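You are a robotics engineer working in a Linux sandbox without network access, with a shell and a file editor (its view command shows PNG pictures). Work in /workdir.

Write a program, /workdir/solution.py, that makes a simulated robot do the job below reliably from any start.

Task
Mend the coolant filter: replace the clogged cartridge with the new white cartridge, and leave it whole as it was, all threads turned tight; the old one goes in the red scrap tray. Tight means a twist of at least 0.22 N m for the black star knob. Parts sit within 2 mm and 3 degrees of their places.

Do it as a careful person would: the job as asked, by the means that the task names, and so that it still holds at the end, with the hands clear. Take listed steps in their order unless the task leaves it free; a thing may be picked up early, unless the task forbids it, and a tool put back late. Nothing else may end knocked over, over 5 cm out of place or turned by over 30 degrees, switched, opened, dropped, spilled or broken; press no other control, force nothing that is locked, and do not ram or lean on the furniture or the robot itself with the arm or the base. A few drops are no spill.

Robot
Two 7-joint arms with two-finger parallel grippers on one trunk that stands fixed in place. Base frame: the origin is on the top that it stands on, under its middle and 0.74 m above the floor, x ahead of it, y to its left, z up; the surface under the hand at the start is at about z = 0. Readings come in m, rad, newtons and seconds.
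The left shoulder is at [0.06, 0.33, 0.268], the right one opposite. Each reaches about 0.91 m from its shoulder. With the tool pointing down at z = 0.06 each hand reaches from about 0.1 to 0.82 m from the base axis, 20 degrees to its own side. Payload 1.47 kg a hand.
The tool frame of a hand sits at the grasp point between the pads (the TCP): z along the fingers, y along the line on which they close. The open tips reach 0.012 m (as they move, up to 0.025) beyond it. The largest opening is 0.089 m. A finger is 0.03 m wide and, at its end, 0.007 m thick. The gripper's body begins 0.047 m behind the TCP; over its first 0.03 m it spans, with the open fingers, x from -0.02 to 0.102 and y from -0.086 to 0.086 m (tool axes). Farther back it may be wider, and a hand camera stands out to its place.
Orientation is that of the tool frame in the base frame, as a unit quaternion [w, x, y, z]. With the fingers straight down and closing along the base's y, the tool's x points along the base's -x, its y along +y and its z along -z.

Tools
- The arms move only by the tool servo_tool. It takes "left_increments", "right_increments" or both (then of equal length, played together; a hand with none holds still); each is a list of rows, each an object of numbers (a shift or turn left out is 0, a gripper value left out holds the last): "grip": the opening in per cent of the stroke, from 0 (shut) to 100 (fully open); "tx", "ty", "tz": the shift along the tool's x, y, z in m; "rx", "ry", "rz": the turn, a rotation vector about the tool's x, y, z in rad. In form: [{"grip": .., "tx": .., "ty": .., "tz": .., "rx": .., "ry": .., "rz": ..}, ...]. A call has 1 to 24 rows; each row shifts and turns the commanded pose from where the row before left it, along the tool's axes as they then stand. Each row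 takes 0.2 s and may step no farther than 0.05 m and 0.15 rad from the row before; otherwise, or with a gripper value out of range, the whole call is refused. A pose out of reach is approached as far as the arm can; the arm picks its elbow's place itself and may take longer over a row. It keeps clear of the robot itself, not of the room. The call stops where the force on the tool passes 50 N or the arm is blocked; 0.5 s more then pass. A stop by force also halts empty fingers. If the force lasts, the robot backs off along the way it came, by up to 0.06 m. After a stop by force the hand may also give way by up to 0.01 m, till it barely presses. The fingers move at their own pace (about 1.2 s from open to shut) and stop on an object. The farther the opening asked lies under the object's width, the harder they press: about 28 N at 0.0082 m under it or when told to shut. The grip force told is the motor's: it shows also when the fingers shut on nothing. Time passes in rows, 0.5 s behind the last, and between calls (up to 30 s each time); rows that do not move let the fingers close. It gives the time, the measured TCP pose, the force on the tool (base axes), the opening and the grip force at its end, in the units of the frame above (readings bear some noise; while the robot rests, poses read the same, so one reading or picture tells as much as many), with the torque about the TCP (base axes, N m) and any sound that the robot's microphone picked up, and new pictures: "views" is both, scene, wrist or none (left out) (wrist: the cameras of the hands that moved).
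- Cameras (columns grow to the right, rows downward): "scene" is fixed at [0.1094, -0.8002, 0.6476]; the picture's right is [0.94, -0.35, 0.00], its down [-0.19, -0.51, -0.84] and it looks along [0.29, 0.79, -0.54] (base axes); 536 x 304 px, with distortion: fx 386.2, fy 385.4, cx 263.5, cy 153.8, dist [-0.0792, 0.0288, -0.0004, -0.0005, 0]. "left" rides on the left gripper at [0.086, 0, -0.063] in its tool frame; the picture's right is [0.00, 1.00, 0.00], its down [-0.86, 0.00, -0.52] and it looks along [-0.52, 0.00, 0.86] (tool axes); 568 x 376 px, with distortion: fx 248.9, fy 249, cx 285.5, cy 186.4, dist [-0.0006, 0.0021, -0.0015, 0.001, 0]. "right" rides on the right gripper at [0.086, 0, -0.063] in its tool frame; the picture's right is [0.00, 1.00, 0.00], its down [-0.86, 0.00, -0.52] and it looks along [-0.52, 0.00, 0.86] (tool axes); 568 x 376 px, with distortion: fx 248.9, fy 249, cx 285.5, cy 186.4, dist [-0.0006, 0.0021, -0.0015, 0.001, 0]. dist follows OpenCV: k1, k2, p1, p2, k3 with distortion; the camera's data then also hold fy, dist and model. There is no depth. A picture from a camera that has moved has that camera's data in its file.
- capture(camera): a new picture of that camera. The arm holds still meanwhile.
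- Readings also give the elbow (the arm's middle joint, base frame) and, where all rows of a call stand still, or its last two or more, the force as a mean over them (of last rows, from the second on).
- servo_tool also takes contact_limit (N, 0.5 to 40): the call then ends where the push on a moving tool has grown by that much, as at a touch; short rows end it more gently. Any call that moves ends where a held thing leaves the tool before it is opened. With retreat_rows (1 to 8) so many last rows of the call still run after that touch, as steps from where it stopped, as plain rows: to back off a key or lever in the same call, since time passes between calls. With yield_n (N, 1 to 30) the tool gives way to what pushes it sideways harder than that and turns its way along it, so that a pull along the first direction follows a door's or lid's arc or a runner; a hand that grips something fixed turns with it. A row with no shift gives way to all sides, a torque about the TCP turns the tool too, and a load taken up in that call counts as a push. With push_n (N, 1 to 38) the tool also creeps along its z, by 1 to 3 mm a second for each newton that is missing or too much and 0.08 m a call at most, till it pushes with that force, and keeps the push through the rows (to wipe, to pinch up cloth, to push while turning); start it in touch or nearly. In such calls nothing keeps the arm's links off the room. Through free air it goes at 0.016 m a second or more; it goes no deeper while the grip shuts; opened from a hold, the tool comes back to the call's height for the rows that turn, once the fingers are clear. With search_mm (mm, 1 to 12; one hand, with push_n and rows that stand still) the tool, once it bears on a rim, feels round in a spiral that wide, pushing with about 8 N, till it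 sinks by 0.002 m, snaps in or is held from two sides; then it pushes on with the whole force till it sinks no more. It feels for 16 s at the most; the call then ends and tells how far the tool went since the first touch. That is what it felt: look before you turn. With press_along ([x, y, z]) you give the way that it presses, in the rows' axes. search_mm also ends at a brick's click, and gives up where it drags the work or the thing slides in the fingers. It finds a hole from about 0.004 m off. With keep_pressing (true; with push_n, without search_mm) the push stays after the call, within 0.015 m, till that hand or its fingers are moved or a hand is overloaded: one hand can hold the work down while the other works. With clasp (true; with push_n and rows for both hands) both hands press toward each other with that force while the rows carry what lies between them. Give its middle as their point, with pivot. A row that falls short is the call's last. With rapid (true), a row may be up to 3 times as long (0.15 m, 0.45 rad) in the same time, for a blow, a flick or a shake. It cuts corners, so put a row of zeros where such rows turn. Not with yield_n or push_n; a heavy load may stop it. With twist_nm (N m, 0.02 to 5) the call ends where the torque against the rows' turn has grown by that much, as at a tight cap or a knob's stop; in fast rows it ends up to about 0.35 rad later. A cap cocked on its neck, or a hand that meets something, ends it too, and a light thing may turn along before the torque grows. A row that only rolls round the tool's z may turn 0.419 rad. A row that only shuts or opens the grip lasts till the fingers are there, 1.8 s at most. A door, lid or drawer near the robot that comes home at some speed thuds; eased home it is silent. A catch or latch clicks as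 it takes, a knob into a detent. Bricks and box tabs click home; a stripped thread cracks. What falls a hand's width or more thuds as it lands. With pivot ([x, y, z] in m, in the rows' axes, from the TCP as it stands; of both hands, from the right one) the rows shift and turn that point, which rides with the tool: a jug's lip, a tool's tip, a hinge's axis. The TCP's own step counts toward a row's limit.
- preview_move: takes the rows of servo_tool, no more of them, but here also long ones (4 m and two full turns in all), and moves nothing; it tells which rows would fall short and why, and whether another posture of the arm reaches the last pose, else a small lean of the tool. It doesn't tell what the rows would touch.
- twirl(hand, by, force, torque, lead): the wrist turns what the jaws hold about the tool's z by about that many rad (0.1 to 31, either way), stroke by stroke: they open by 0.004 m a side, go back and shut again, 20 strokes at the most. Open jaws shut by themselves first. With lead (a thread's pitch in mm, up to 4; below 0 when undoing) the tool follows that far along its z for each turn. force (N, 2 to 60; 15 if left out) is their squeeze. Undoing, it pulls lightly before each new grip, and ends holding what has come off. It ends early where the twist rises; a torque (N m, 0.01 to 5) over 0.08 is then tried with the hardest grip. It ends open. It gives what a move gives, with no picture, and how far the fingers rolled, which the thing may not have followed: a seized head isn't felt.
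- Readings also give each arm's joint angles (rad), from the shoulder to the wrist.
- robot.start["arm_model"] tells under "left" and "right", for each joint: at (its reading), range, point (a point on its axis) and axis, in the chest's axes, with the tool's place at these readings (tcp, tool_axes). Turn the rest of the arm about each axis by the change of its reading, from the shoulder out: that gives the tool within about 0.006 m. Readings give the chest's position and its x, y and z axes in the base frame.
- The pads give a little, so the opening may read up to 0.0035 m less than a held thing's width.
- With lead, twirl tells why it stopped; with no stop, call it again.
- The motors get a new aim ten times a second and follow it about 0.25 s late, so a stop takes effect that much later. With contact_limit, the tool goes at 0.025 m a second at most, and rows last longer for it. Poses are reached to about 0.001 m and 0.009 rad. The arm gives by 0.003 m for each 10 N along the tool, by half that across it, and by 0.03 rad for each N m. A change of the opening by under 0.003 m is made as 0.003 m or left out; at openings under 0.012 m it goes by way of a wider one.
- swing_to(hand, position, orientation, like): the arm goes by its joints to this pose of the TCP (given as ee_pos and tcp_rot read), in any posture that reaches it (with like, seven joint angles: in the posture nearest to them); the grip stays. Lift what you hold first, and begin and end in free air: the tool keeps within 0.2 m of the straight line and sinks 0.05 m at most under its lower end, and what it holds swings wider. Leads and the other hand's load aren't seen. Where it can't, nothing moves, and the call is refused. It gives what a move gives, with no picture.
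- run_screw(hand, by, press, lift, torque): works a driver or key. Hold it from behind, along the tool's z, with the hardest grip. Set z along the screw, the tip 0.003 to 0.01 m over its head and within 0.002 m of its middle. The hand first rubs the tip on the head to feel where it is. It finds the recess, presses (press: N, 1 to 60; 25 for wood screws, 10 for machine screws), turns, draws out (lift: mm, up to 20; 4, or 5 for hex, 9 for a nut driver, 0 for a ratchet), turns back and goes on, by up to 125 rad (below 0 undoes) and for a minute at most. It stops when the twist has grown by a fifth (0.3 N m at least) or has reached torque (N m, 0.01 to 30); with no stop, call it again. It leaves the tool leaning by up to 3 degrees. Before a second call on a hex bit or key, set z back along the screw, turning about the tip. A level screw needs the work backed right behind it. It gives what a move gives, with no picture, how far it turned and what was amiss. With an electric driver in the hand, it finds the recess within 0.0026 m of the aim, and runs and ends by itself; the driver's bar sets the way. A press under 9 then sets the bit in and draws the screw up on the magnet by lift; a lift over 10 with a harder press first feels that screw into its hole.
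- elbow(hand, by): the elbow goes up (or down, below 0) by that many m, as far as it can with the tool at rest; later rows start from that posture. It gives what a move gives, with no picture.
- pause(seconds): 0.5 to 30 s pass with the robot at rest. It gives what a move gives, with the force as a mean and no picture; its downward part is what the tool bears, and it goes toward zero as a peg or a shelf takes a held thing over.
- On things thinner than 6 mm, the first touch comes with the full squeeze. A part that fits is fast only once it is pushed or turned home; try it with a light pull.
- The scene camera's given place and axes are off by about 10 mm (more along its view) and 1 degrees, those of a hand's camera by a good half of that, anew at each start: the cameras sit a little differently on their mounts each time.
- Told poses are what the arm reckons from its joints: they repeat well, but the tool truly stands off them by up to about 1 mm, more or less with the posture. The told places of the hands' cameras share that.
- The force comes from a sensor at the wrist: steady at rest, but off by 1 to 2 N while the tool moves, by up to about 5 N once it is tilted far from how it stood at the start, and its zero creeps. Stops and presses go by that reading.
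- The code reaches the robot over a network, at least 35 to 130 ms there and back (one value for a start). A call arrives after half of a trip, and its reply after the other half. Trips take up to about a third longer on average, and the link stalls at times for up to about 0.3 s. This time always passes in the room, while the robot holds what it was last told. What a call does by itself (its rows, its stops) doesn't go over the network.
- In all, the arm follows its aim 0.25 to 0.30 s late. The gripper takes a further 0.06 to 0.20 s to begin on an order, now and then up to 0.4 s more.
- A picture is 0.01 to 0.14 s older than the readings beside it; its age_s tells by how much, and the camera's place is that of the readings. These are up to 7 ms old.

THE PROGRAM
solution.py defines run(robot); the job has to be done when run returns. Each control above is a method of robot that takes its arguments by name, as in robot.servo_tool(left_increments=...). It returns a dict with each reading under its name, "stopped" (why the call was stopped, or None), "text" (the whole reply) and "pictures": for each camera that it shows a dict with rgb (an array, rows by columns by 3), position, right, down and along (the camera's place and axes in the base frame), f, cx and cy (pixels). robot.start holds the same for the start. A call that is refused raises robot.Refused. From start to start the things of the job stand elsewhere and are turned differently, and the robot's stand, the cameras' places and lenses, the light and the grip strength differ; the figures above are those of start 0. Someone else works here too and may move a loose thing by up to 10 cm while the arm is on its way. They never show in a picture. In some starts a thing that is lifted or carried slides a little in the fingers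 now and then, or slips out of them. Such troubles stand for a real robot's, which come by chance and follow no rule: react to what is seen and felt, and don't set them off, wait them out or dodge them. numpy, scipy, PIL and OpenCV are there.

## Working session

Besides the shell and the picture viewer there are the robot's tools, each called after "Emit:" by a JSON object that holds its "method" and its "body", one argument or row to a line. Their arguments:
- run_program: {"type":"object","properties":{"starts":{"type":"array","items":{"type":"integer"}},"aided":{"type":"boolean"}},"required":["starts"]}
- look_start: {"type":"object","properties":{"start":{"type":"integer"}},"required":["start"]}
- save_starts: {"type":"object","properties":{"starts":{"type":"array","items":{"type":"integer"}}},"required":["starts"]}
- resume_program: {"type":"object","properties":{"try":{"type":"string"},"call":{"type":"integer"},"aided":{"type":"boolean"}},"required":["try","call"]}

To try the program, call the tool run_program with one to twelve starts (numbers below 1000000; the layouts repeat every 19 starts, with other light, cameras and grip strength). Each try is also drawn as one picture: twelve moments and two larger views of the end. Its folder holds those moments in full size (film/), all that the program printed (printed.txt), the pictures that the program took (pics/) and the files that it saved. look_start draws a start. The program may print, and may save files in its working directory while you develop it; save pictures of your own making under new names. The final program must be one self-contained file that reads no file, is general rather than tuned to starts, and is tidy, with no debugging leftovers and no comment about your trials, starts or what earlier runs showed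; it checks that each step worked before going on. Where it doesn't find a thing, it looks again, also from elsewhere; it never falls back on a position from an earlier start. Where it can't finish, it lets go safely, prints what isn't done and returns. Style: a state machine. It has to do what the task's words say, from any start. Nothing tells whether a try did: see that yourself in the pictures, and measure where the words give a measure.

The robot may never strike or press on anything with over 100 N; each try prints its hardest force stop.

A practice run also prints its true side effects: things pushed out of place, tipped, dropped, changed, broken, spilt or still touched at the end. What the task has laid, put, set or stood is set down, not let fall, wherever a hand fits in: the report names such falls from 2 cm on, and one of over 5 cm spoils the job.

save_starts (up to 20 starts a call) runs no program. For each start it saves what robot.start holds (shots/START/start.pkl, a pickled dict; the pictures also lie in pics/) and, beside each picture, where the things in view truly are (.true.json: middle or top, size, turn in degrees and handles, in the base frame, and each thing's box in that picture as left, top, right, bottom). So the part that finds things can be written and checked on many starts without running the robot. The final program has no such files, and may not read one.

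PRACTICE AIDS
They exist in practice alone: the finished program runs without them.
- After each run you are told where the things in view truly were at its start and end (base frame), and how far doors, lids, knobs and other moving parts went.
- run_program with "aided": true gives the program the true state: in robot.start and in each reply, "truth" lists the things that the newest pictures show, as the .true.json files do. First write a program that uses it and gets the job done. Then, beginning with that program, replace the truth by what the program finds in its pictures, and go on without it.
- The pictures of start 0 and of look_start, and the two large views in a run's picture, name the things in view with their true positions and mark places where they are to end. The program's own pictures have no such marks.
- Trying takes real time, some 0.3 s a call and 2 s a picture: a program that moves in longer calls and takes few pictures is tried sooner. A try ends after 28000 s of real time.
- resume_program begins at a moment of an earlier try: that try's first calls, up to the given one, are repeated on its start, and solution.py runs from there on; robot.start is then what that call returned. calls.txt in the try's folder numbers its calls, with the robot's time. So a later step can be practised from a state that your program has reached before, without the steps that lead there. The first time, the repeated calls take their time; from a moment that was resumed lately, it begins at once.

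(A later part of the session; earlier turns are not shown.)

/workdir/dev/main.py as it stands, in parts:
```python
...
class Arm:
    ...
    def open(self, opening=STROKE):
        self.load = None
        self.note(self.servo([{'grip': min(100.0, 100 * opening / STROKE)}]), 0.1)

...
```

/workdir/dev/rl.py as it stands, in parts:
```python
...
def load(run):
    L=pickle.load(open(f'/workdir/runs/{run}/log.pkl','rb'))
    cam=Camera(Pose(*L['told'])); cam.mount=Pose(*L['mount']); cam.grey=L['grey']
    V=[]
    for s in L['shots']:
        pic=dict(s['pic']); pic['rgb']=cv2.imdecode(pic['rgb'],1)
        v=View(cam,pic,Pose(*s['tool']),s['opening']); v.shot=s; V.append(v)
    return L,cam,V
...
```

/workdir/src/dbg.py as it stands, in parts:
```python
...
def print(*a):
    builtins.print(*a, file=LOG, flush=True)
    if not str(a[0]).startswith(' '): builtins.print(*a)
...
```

View /tmp/a.png

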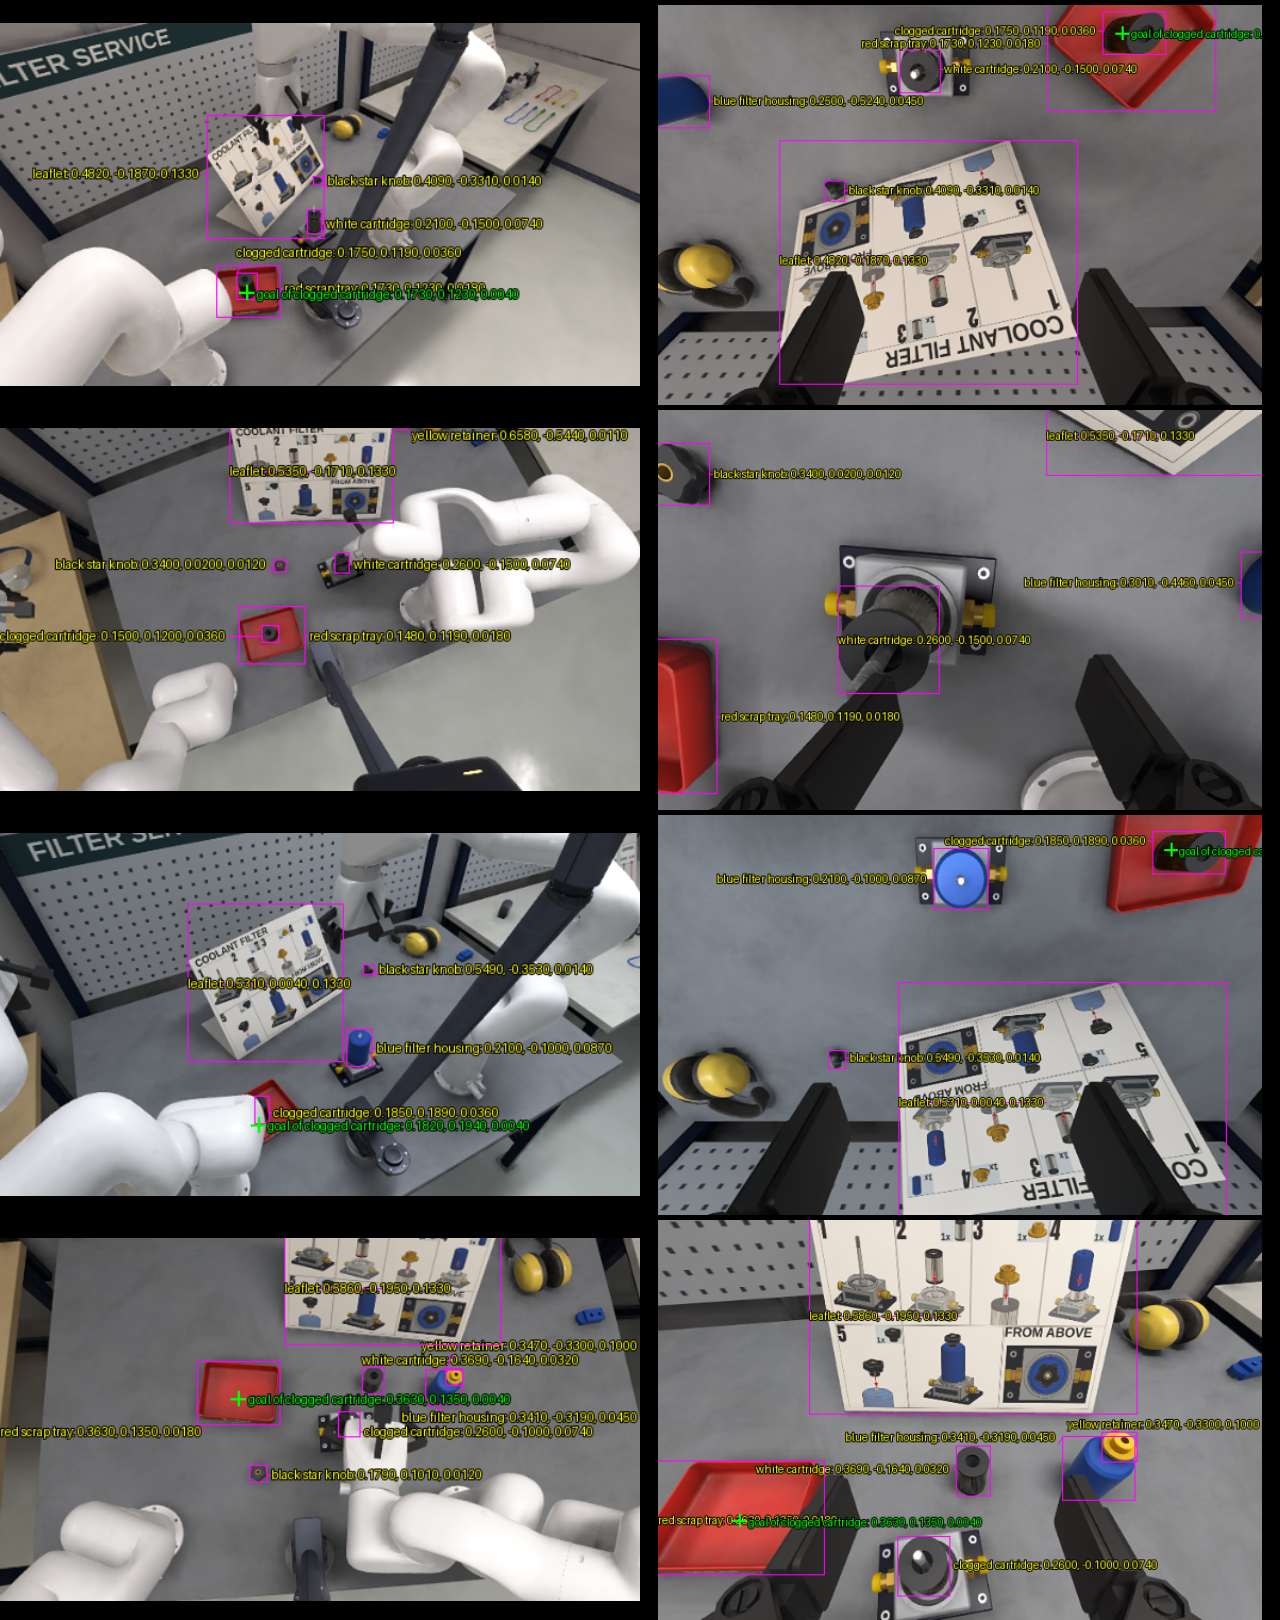

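```bash
cd /workdir; python - <<'EOF'
import cv2,numpy as np,json,glob
a=cv2.imread('/tmp/m0.png');b=cv2.imread('/tmp/m1.png'); cv2.imwrite('/tmp/a.png',np.vstack([a,b]))
import pickle
L=pickle.load(open('runs/020_start47/log.pkl','rb'))
T={}
for s in L['shots'][::-1]: T.update({t['name']:t for t in s['truth']})
for k,t in T.items(): print(t)
EOF
```

```text
{'name': 'white cartridge', 'centre': [0.297, -0.039, 0.032], 'size': [0.042, 0.041, 0.064], 'yaw': -101.0, 'tilt': 0, 'foot_top_z': [0.0, 0.064]}
{'name': 'blue filter housing', 'centre': [0.21, -0.1, 0.087], 'size': [0.056, 0.056, 0.089], 'yaw': -90.0, 'tilt': 0, 'foot_top_z': [0.042, 0.131]}
{'name': 'black star knob', 'centre': [0.21, -0.1, 0.143], 'size': [0.035, 0.033, 0.023], 'yaw': -90.0, 'tilt': 0, 'foot_top_z': [0.131, 0.154]}
{'name': 'scrap', 'top': [0.183, 0.194, 0.004], 'size': [0.164, 0.124], 'yaw': -80.0}
{'name': 'leaflet', 'centre': [0.531, 0.004, 0.133], 'size': [0.42, 0.193, 0.265], 'yaw': -74.0, 'tilt': 0, 'foot_top_z': [0.0, 0.265]}
{'name': 'red scrap tray', 'centre': [0.183, 0.194, 0.018], 'size': [0.17, 0.13, 0.035], 'yaw': -80.0, 'tilt': 0, 'foot_top_z': [0.0, 0.035]}
{'name': 'yellow retainer', 'centre': [0.21, -0.1, 0.112], 'size': [0.036, 0.036, 0.021], 'yaw': -90.0, 'tilt': 0, 'foot_top_z': [0.101, 0.122]}
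{'name': 'clogged cartridge', 'centre': [0.21, -0.1, 0.074], 'size': [0.042, 0.041, 0.064], 'yaw': -90.0, 'tilt': 0, 'foot_top_z': [0.042, 0.106]}
{'name': 'ear defenders', 'centre': [0.62, -0.6, 0.041], 'size': [0.126, 0.191, 0.082], 'yaw': -80.0, 'tilt': 0, 'foot_top_z': [0.0, 0.082], 'handles': [[0.708, -0.584, 0.017]]}
{'name': 'blue soft jaw', 'centre': [0.46, -0.72, 0.012], 'size': [0.064, 0.03, 0.024], 'yaw': -83.0, 'tilt': 0, 'foot_top_z': [0.0, 0.024]}
```

View /tmp/a.png

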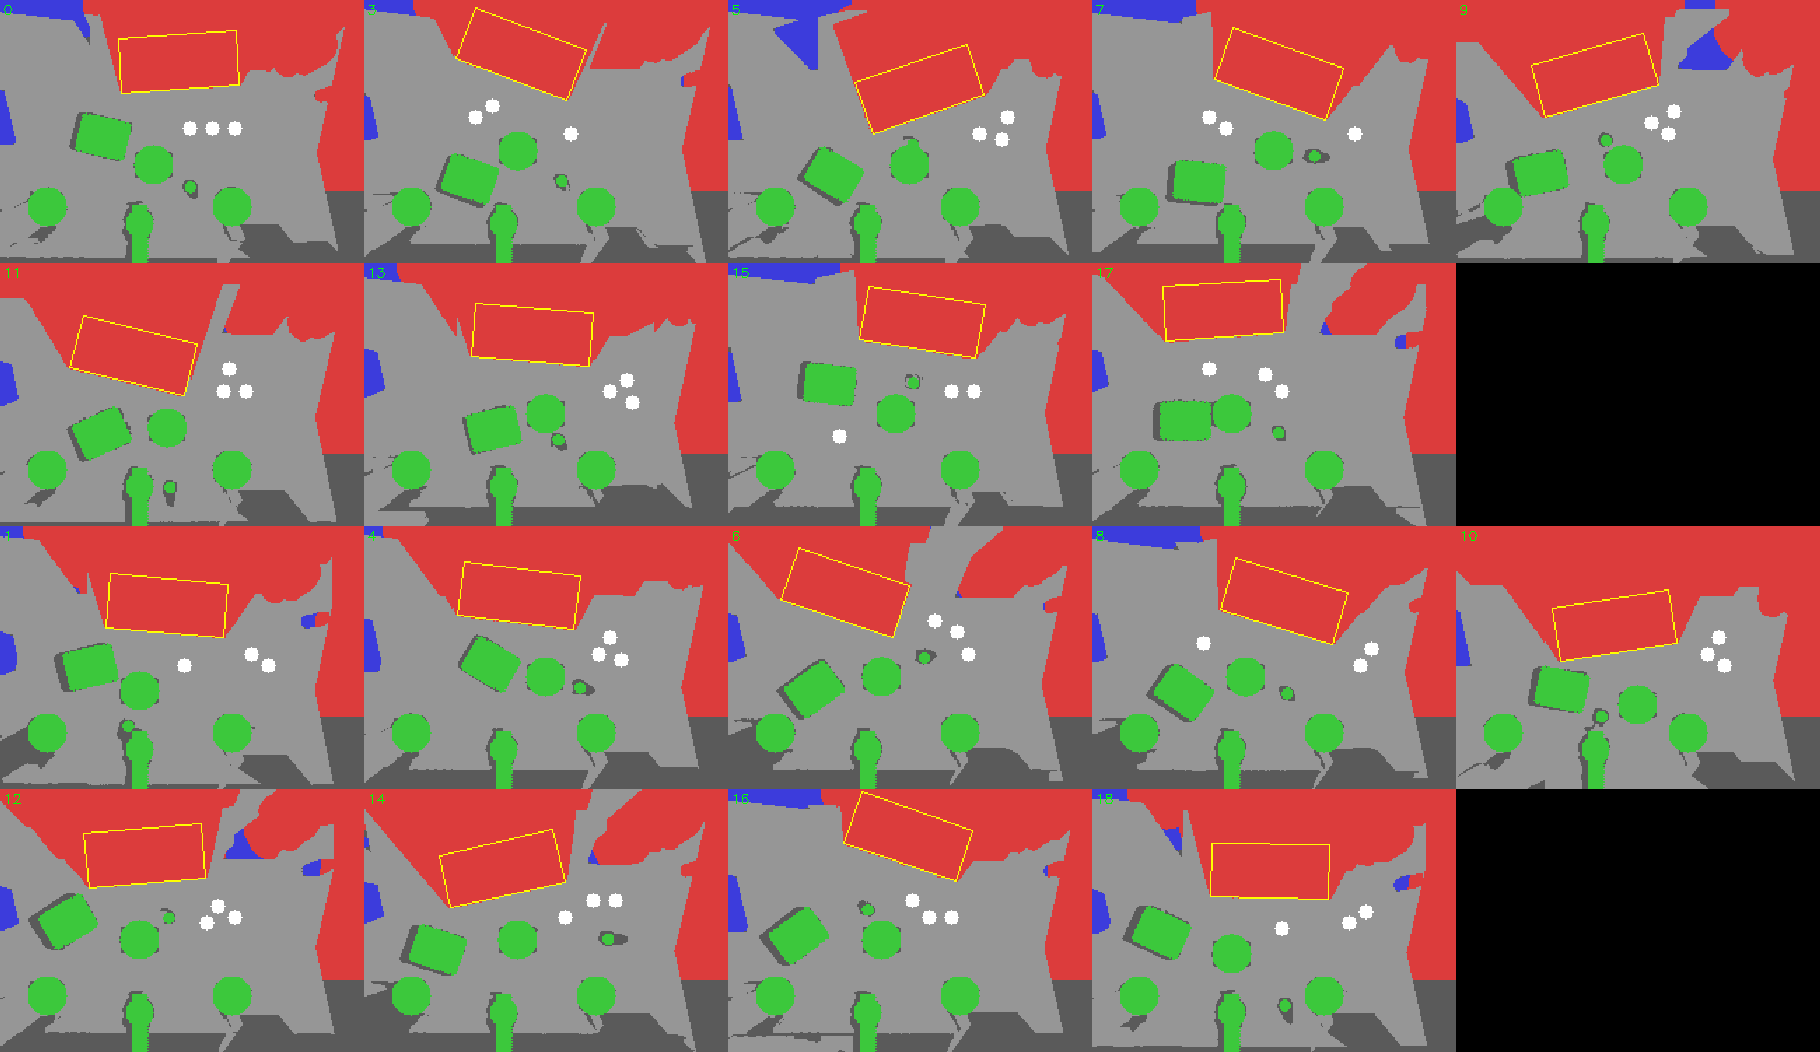

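```bash
cd /workdir; ls; ls src dev; cat src/build.sh; cat src/p1_vision.py
```

```text
dev
pics
runs
shots
solution.py
src
start0
dev:
armlib.py
c1.py
c2.py
c3.py
c4.py
c5.py
c6.py
c7.py
c8.py
c9.py
cal.pkl
data.py
dv.py
e1.py
e2.py
e3.py
e4.py
e5.py
e6.py
e7.py
e8.py
e9.py
lib0.py
main.py
main_old.py
mont.py
ov.py
rl.py
t1.py
t2.py
t3.py
vis.py

src:
build.sh
dbg.py
p1_vision.py
p2_motion.py
p3_job.py
x_drop.py
x_torque.py
#!/bin/sh
cd /workdir/src
cat p1_vision.py p2_motion.py p3_job.py > ../dev/main.py
cat ../dev/main.py "$@" > ../solution.py
cd ..; python -c "import ast;ast.parse(open('solution.py').read())"; wc -l solution.py
"""Replaces the cartridge of the coolant filter, using the right arm and its hand camera.

The filter is a stack on a threaded rod: cartridge, retainer, housing and star knob. The state
machine in Job takes it apart, puts the clogged cartridge in the tray and builds it up again.
"""
import math
from dataclasses import dataclass, field, replace
from functools import cached_property

import cv2
import numpy as np
from scipy.optimize import least_squares
from scipy.spatial.transform import Rotation

UP = np.array([0.0, 0.0, 1.0])


class Setback(Exception):
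    """A step did not work out."""


class OutOfReach(Setback):
    """The arm can't get there from its present posture."""


# ---------------------------------------------------------------------------- geometry

def turn(rotvec):
    return Rotation.from_rotvec(rotvec).as_matrix()


def wrap(angle):
    return (angle + math.pi) % (2 * math.pi) - math.pi


def toward(angle):
    return np.array([math.cos(angle), math.sin(angle), 0.0])


def apart(a, b):
    """The distance between two places, seen from above."""
    return math.hypot(a[0] - b[0], a[1] - b[1])


def level_grid(low, high, cell, z=0.0):
    x, y = np.meshgrid(np.arange(low[0], high[0], cell), np.arange(low[1], high[1], cell), indexing='ij')
    return np.dstack([x, y, np.full_like(x, z)])


class Pose:
    """A frame: its origin p and its axes, the columns of R."""

    def __init__(self, p, R=None):
        self.p = np.array(p, float)
        self.R = np.eye(3) if R is None else R

    def __matmul__(self, other):
        return Pose(self.outer(other.p), self.R @ other.R)

    @property
    def axis(self):
        return self.R[:, 2]

    @property
    def tilt(self):
        return math.acos(np.clip(self.R[2, 2], -1, 1))

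    def inverse(self):
        return Pose(-self.R.T @ self.p, self.R.T)

    def outer(self, points):
        return points @ self.R.T + self.p

    def inner(self, points):
        return (points - self.p) @ self.R

    def nudged(self, twist):
        return Pose(self.p + twist[:3], turn(twist[3:]) @ self.R)

    def twist_to(self, other):
        return np.r_[other.p - self.p, Rotation.from_matrix(other.R @ self.R.T).as_rotvec()]


# ---------------------------------------------------------------------------- the parts

ANGLES = np.linspace(0, 2 * math.pi, 60, endpoint=False)
CIRCLE = np.stack([np.cos(ANGLES), np.sin(ANGLES), 0 * ANGLES], 1)
LOBE = 2 * math.pi / 5


def rims(*circles, notch=0.0):
    """Points on circles (radius, height in mm) round the z axis, notched five times for a star."""
    dip = notch * (1 - np.cos(5 * ANGLES))[:, None] / 2
    return np.concatenate([CIRCLE * (r - dip) + UP * z for r, z in circles]) / 1000


@dataclass
class Hold:
    """A way to pinch a part: how far up its axis, how wide it is there, and what ledge the fingers stay above."""
    height: float
    width: float
    ledge: float = 0.0


@dataclass
class Shape:
    """A part's looks: convex pieces (tone, points) and round marks (tone, radius, height, side) on its ends."""
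    tone: str
    pieces: list
    marks: list
    rests: tuple
    standing: Hold
    lying: Hold
    inverted: Hold
    star: bool = False

    @cached_property
    def points(self):
        return np.concatenate([points for _, points in self.pieces])

    @property
    def height(self):
        return self.points[:, 2].max()

    @property
    def radius(self):
        return self.points[:, 0].max()

    def middle(self, pose):
        return pose.outer(UP * self.height / 2)

    def hold(self, pose):
        return self.standing if pose.tilt < 0.2 else self.inverted if pose.tilt > 2.9 else self.lying

    def resting(self, xy, floor, tilt=0.0, heading=0.0, spin=0.0):
        """The pose with the part's middle over xy and its top tilted toward the heading."""
        R = turn(UP * heading) @ turn([0, tilt, 0]) @ turn(UP * spin)
        return Pose([*(xy[:2] - R[:2, 2] * self.height / 2), floor - (self.points @ R[2]).min()], R)


KNOB = Shape(
    'dark',
    [('dark', rims((9.1, 0), (9.1, 12))), ('dark', rims((16.5, 11.2), (18.3, 13), (18.3, 21.1), (16.5, 22.9), notch=4))],
    [('yellow', 5.8, 23, 1)],
    (0, 63, 90, 180), Hold(0.0166, 0.034), Hold(0.017, 0.034), Hold(0.003, 0.018, 0.011), star=True)
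HOUSING = Shape(
    'blue',
    [('blue', rims((27.8, 0), (27.8, 84.4), (24.1, 88.4)))],
    [('dark', 4.4, 88.5, 1), ('dark', 25, 0, -1)],
    (0, 90, 180), Hold(0.0664, 0.056), Hold(0.05, 0.056), Hold(0.022, 0.056))
RETAINER = Shape(
    'yellow',
    [('yellow', rims((8, 0), (8, 5.4))), ('yellow', rims((17.8, 5.4), (17.8, 9.3))),
     ('yellow', rims((10.6, 9.3), (10.6, 20.4), (9.6, 21.4)))],
    [('dark', 4.3, 21.2, 1), ('dark', 4.3, 0, -1)],
    (0, 121, 180), Hold(0.0215, 0.022, 0.009), Hold(0.0075, 0.036), Hold(0.0075, 0.036))
CARTRIDGE = Shape(
    'dark',
    [('dark', rims((20.9, 0), (20.9, 4.6))), (None, rims((20, 4.6), (20, 59.4))), ('dark', rims((20.9, 59.4), (20.9, 64)))],
    [('dark', 8.8, 64, 1), ('dark', 8.8, 0, -1)],
    (0, 90), Hold(0.052, 0.041), Hold(0.034, 0.041), Hold(0.012, 0.041))

BASE_TOP = 0.042
ROD_TIP = 0.143
KNOB_TOP = 0.154
PITCH_MM = 1.25
TIGHT = 0.4
PROOF = 0.3
TRAY_SIZE = np.array([0.17, 0.13])
TRAY_RIM = 0.035
TRAY_FLOOR = 0.004


@dataclass(eq=False)
class Part:
    """A loose part. Its place is 'rod', 'bench', 'tray', 'hand' or 'lost'; seat is its height on the rod."""
    name: str
    shape: Shape
    seat: float
    place: str = 'rod'
    pose: Pose = None
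    yaw: float = None
    seat_yaw: float = None
    missed_at: list = field(default_factory=list)


# ---------------------------------------------------------------------------- the hand's camera

TONES = {'dark': (-0.33, -0.33, -0.33), 'blue': (-1.0, 0.0, 1.0), 'yellow': (0.5, 0.5, -1.0)}
SHARP = 0.04


def fingertip(opening):
    """How far the tips reach past the TCP: they swing back as the fingers open."""
    return np.interp(opening, [0.0, 0.02, 0.042, 0.056, 0.072, 0.089], [0.025, 0.025, 0.024, 0.0216, 0.018, 0.012])


def finger_boxes(opening):
    tip, inside = fingertip(opening), opening / 2
    boxes = []
    for half, near, far, back, front in ((0.016, -0.0005, 0.008, -0.06, 0.001), (0.016, 0.0, 0.014, -0.06, -0.018),
                                         (0.019, 0.004, 0.028, -0.09, -0.04), (0.019, 0.0, 0.055, -0.12, -0.06)):
        low, high = np.array([-half, inside + near, tip + back]), np.array([half, inside + far, tip + front])
        boxes += [(low, high), (low * [1, -1, 1], high * [1, -1, 1])]
    return boxes


def picture_pose(picture):
    axes = np.column_stack([picture['right'], picture['down'], picture['along']])
    return Pose(picture['position'], Rotation.from_matrix(axes).as_matrix())


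def sample(image, uv):
    flat = uv.reshape(-1, uv.shape[-2], 2).astype(np.float32)
    return cv2.remap(image, flat, None, cv2.INTER_LINEAR).reshape(uv.shape[:-1] + image.shape[2:])


class Camera:
    """Where the camera sits on the tool, as told and as measured, and how the bare bench looks to it."""

    def __init__(self, told):
        self.told = self.mount = told
        self.grey = None

    def balance(self, views):
        self.grey = np.median(np.concatenate([view.picture['rgb'][40:230, 150:420].reshape(-1, 3) for view in views]), 0)

    def calibrate(self, sightings, point):
        """Fits the mount and the place of one point to its pixels in several views. Gives the point, or None if too few agree."""
        def misses(x):
            self.mount = self.told.nudged(x[:6])
            return np.array([view.project(point + [*x[6:], 0]) - uv for view, uv in sightings])

        while len(sightings) >= 7:
            best = least_squares(lambda x: np.r_[misses(x).ravel() / 0.3, x[:6] / 0.01], np.zeros(8), x_scale=0.001, loss='soft_l1').x
            sizes = np.linalg.norm(misses(best), axis=1)
            if sizes.max() < 2.0:
                return point + [*best[6:], 0]
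            sightings = [sighting for sighting, size in zip(sightings, sizes) if size < sizes.max()]
        self.mount = self.told
        return None


class View:
    """A picture, with the tool's pose and opening when it was taken."""

    def __init__(self, camera, picture, tool, opening):
        self.camera, self.picture, self.tool, self.opening = camera, picture, tool, opening
        self.slopes = {}

    @property
    def eye(self):
        return self.tool @ self.camera.mount

    @cached_property
    def rgb(self):
        return (self.picture['rgb'] / self.camera.grey).astype(np.float32)

    @cached_property
    def light(self):
        return cv2.GaussianBlur(self.rgb.max(2), (0, 0), 3) + 0.15

    @cached_property
    def bare(self):
        """1 where the picture shows the bare bench: wide, smooth and grey."""
        rgb = cv2.GaussianBlur(self.rgb, (0, 0), 1.2)
        level = rgb.mean(2)
        grey = (np.ptp(rgb, axis=2) < 0.1 * level + 0.02) & (level > 0.5) & (level < 1.45)
        smooth = np.hypot(*np.gradient(level)) < 0.035 * level
        mask = cv2.morphologyEx((grey & smooth).astype(np.uint8), cv2.MORPH_OPEN, np.ones((5, 5)))
        count, labels, stats, _ = cv2.connectedComponentsWithStats(mask, connectivity=4)
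        return ((stats[:, cv2.CC_STAT_AREA] > 2500) & (np.arange(count) > 0))[labels].astype(np.float32)

    def project(self, points):
        local = self.eye.inner(points)
        x, y = np.moveaxis(local[..., :2] / np.maximum(local[..., 2:], 0.01), -1, 0)
        lens = self.picture
        k1, k2, p1, p2, _ = lens['dist']
        rr = np.minimum(x * x + y * y, 3.0)
        radial = 1 + k1 * rr + k2 * rr * rr
        u = x * radial + 2 * p1 * x * y + p2 * (rr + 2 * x * x)
        v = y * radial + 2 * p2 * x * y + p1 * (rr + 2 * y * y)
        return np.stack([u * lens['f'] + lens['cx'], v * lens['fy'] + lens['cy']], -1)

    def shows(self, points):
        """Tells for each point whether it lies in the picture and clear of the fingers."""
        uv = self.project(points)
        shown = np.all((uv > 3) & (uv < np.array(self.picture['rgb'].shape[1::-1]) - 4), -1)
        eye = self.camera.mount.p
        rays = self.tool.inner(points) - eye
        rays[np.abs(rays) < 1e-9] = 1e-9
        for low, high in finger_boxes(self.opening):
            a, b = (low - eye) / rays, (high - eye) / rays
            enter, leave = np.minimum(a, b).max(-1), np.maximum(a, b).min(-1)
            shown &= ~((enter < leave) & (enter < 1) & (leave > 0))
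        return shown

    def shows_bare(self, points):
        return self.shows(points) & (sample(self.bare, self.project(points)) > 0.5)

    def tone(self, name):
        return self.rgb @ np.float32(TONES[name])

    def contrast(self, name, uv, normals, blur=0.7):
        """How steeply a tone falls off along the normals."""
        if (name, blur) not in self.slopes:
            image = cv2.GaussianBlur(self.tone(name), (0, 0), blur)
            self.slopes[name, blur] = np.dstack(np.gradient(image)[::-1]) * max(1.0, blur)
        return -(sample(self.slopes[name, blur], uv) * normals).sum(-1)

    def brightness(self, uv):
        return np.maximum(sample(self.light, uv), 0.15)


# ---------------------------------------------------------------------------- finding things in pictures

def outline(shape, pose, view, spacing=3.0):
    """The edges that a part should show: a list of (tone, points, outward normals in the picture)."""
    eye = view.eye.p
    bodies = [(tone, pose.outer(points)) for tone, points in shape.pieces]
    for tone, radius, height, side in shape.marks:
        points = pose.outer(rims((radius, height)))
        sight = eye - points[0]
        if side * (sight @ pose.axis) > 0.25 * np.linalg.norm(sight):
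            bodies.append((tone, points))
    hulls = []
    for tone, points in bodies:
        uv = view.project(points)
        order = cv2.convexHull(uv.astype(np.float32), returnPoints=False)[:, 0]
        sides = np.roll(uv[order], -1, 0) - uv[order]
        lengths = np.linalg.norm(sides, axis=1) + 1e-9
        hulls.append((tone, points[order], uv[order], lengths, sides[:, ::-1] * [1, -1] / lengths[:, None]))
    edges = []
    for i, (tone, corners, _, lengths, normals) in enumerate(hulls):
        if tone is None:
            continue
        ends = np.cumsum(lengths)
        along = np.linspace(0, ends[-1], int(np.clip(ends[-1] / spacing, 12, 400)), endpoint=False)
        k = np.searchsorted(ends, along)
        rest = ((ends[k] - along) / lengths[k])[:, None]
        points = corners[k] * rest + np.roll(corners, -1, 0)[k] * (1 - rest)
        keep = np.ones(len(points), bool)
        for j in (i - 1, i + 1):
            if 0 <= j and max(i, j) < len(shape.pieces):
                other, _, other_uv, _, other_normals = hulls[j]
                free = ((view.project(points)[:, None] - other_uv) * other_normals).sum(2).max(1) > 0.3
                if other != tone:
                    free |= (pose.inner(points)[:, :2] * ((eye - points) @ pose.R)[:, :2]).sum(1) > 0
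                keep &= free
        if keep.any():
            edges.append((tone, points[keep], normals[k][keep]))
    return edges


def edge_offsets(view, tone, uv, normals, reach):
    """For each point the offset (px) and the contrast of the best edge along its normal."""
    steps = np.arange(-reach - 0.5, reach + 0.6, 0.5)
    contrast = view.contrast(tone, uv[:, None] + steps[:, None] * normals[:, None], normals[:, None])
    contrast /= view.brightness(uv)[:, None]
    middle = contrast[:, 1:-1]
    peaks = np.where((middle >= contrast[:, :-2]) & (middle > contrast[:, 2:]), middle, 0)
    k = (peaks * np.exp(-0.5 * (steps[1:-1] / reach) ** 2)).argmax(1)
    row = np.arange(len(uv))
    before, at, after = contrast[row, k], contrast[row, k + 1], contrast[row, k + 2]
    shift = np.clip(0.5 * (after - before) / np.maximum(2 * at - before - after, 1e-6), -1, 1)
    return steps[k + 1] + 0.5 * shift, peaks[row, k]


def fit(shape, guess, views, freedom, reaches=(5, 4, 3, 2, 2), shown=0.6):
    """Moves a part's pose till its outline lies on the pictures' edges.

    The rows of freedom are the twists that the pose may take, each as long as is to be expected.
    Gives the share of the outline that was found, of which at least `shown` counts, and the pose.
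    """
    amounts, pose, share = np.zeros(len(freedom)), guess, 0.0
    for reach in reaches:
        slopes, offsets, contrasts, total = [], [], [], 0
        for view in views:
            for tone, points, normals in outline(shape, pose, view):
                total += len(points)
                keep = view.shows(points)
                if keep.any():
                    points, normals = points[keep], normals[keep]
                    uv = view.project(points)
                    moves = freedom[:, None, :3] + np.cross(freedom[:, None, 3:], points - pose.p)
                    slopes.append(((view.project(points + 0.01 * moves) - uv) * normals).sum(2).T / 0.01)
                    offset, contrast = edge_offsets(view, tone, uv, normals, reach)
                    offsets.append(offset)
                    contrasts.append(contrast)
        if not slopes:
            return 0.0, pose
        slopes, offsets = np.concatenate(slopes), np.concatenate(offsets)
        trust = np.clip(np.concatenate(contrasts) / SHARP, 0, 1)
        step = np.zeros(len(freedom))
        for _ in range(4):
            weighted = slopes.T * trust ** 2 / (1 + ((offsets - slopes @ step) / (0.35 * reach)) ** 2) ** 2
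            step = np.linalg.solve(weighted @ slopes + np.eye(len(step)), weighted @ offsets - amounts)
        amounts += step
        pose = guess.nudged(amounts @ freedom)
        share = float(np.sum(trust * np.exp(-0.5 * (offsets - slopes @ step) ** 2)) / max(len(trust), shown * total))
    return share, pose


def about(point, pose, shifts, turns):
    """Twists for a pose: plain shifts, and turns round a point."""
    return np.array([np.r_[shift, 0, 0, 0] for shift in shifts] + [np.r_[np.cross(w, pose.p - point), w] for w in turns])


def sliding(shape, pose):
    """The freedom of a part that rests on a level surface."""
    shifts, turns = [[0.006, 0, 0], [0, 0.006, 0]], [0.3 * UP]
    if shape.hold(pose) is shape.lying:
        shifts.append(0.001 * UP)
        turns += [0.05 * np.cross(UP, pose.axis), 0.3 * pose.axis]
    return about(shape.middle(pose), pose, shifts, turns)


def blobs(view, shape, around, span, z):
    """The places on a level where the picture shows patches of a part's tone and size, the plainest first."""
    cell = 0.004
    grid = level_grid(around[:2] - span, around[:2] + span, cell, z)
    seen = view.shows(grid).astype(np.float32)
    image = -np.log(view.rgb.max(2) + 0.1) if shape.tone == 'dark' else view.tone(shape.tone) / view.light
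    value = sample(image, view.project(grid))

    def mean(width):
        return cv2.GaussianBlur(value * seen, (0, 0), width / cell) / (cv2.GaussianBlur(seen, (0, 0), width / cell) + 1e-3)

    response = (mean(0.4 * shape.radius) - mean(1.5 * shape.radius)) * seen
    peaks = (response == cv2.dilate(response, np.ones((9, 9)))) & (response > 0.05)
    return grid[peaks][np.argsort(-response[peaks])]


def match(shape, view, place, floor, rests):
    """Tries the ways that a part can rest near a place, and gives the likeliest poses."""
    span = min(0.036, 0.6 * shape.height)
    shifts = level_grid([-span, -span], [span + 1e-6, span + 1e-6], 0.003).reshape(-1, 1, 3)
    scale = view.picture['f'] / np.linalg.norm(place - view.eye.p)
    found = []
    for tilt in rests:
        headings = range(0, 360, 15) if tilt % 180 else range(0, 72, 18) if shape.star else [0]
        scored = []
        for heading in headings:
            pose = shape.resting(place, floor, math.radians(tilt), math.radians(heading), LOBE / 2)
            hits = []
            for tone, points, normals in outline(shape, pose, view, 0.004 * scale):
                uv = view.project(points + shifts)
                contrast = view.contrast(tone, uv, normals, max(1, round(0.0015 * scale))) / view.brightness(uv)
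                hits.append(np.clip(contrast / (1.5 * SHARP), -0.5, 1))
            score = np.concatenate(hits, 1).mean(1)
            scored.append((score.max(), Pose(pose.p + shifts[score.argmax(), 0], pose.R)))
        found += best_first(scored)[:4 if tilt % 180 else 1]
    poses = [pose for score, pose in found if score > 0.3]
    if shape.star:
        poses += [pose @ Pose([0, 0, 0], turn(UP * LOBE / 2)) for pose in poses if shape.hold(pose) is shape.lying]
    return poses


def best_first(scored):
    return sorted(scored, key=lambda entry: -entry[0])


def find(shape, view, around, span, floor_at, rests, count):
    """The likely poses of a part, as (share of its outline found, pose). floor_at gives None where it can't be."""
    places = blobs(view, shape, around, span, (floor_at(around) or 0.0) + 0.7 * shape.height)
    places = [place for place in places if floor_at(place) is not None][:count]
    guesses = [guess for place in places for guess in match(shape, view, place, floor_at(place), rests)]
    found = [fit(shape, guess, [view], sliding(shape, guess)) for guess in guesses]
    return best_first((share, pose) for share, pose in found if floor_at(shape.middle(pose)) is not None)


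def agreed(shape, finds, tolerance):
    """Ranks the finds of several views by the shares of the two views that show them best."""
    def alike(a, b):
        return apart(shape.middle(a), shape.middle(b)) < tolerance and abs(a.tilt - b.tilt) < 0.3

    ranked = []
    for found in finds:
        for share, pose in found:
            others = [s for other in finds if other is not found for s, p in other if alike(pose, p)]
            ranked.append((share + min(share, max(others, default=0.0)), pose))
    return best_first(ranked)


def brass_ring(view, near):
    """The pixel at the middle of the brass insert in the knob on top of the housing, or None."""
    housings = find(replace(HOUSING, marks=[]), view, near, 0.08, lambda place: BASE_TOP, (0,), 3)
    if not housings:
        return None
    spokes, axis = CIRCLE[::2], housings[0][1].p[:2]
    places = level_grid(axis - 0.012, axis + 0.012, 0.0005, KNOB_TOP).reshape(-1, 1, 3)
    yellow = view.tone('yellow')
    inner, outer = (sample(yellow, view.project(places + radius * spokes)) for radius in (0.0048, 0.009))
    score = np.minimum(inner, 0.5).mean(1) - np.abs(outer).mean(1)
    middle, radius = places[score.argmax(), 0].copy(), 0.0056
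    steps = np.linspace(-0.002, 0.002, 41)
    for _ in range(4):
        uv = view.project(middle + spokes[:, None] * (radius + steps)[:, None])
        normals = uv[:, -1] - uv[:, 0]
        normals /= np.linalg.norm(normals, axis=1)[:, None]
        edges = steps[view.contrast('yellow', uv, normals[:, None]).argmax(1)]
        change = np.linalg.lstsq(np.c_[spokes[:, :2], np.ones(len(spokes))], edges, rcond=None)[0]
        middle[:2] += change[:2]
        radius += change[2]
    sound = score.max() > 0.05 and 0.0045 < radius < 0.0072 and view.shows(middle + 0.006 * spokes).all()
    return view.project(middle) if sound else None


def is_clogged(view, pose):
    """Tells whether a cartridge's pleats are brown; None if too little of them shows."""
    points = pose.outer(rims((20, 15), (20, 25), (20, 35), (20, 45)))
    sight = view.eye.p - points
    facing = (sight * ((pose.inner(points) * [1, 1, 0]) @ pose.R.T)).sum(1) > 0.003 * np.linalg.norm(sight, axis=1)
    points = points[facing & view.shows(points)]
    if len(points) < 10:
        return None
    red, _, blue = np.median(sample(view.rgb, view.project(points)), 0)
    return bool(red - blue > 0.28 * (red + blue))


def find_tray(views, around, span):
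    """The pose of the red tray, or None."""
    cell = 0.005
    grid = level_grid(around[:2] - span, around[:2] + span, cell, TRAY_RIM - 0.005)
    evidence = np.zeros(grid.shape[:2], np.float32)
    for view in views:
        red, green, blue = np.moveaxis(sample(view.rgb, view.project(grid)), -1, 0)
        evidence += view.shows(grid) & (red > 2 * np.maximum(green, blue)) & (red > 0.2)
        evidence -= 2 * view.shows_bare(grid)
    evidence = np.clip(evidence, -1, 1)
    offsets = level_grid([-0.11, -0.11], [0.111, 0.111], cell)
    pull = 0.02 * np.linalg.norm(grid[..., :2] - around[:2], axis=2) / span
    found = []
    for angle in np.radians(range(0, 180, 6)):
        R = turn(UP * angle)
        inside = np.all(np.abs(offsets @ R)[..., :2] < TRAY_SIZE / 2, -1).astype(np.float32)
        score = cv2.filter2D(evidence, -1, inside / inside.sum(), borderType=cv2.BORDER_CONSTANT) - pull
        found.append((score.max(), Pose(grid.reshape(-1, 3)[score.argmax()] * [1, 1, 0], R)))
    score, pose = best_first(found)[0]
    return pose if score > 0.25 else None
```

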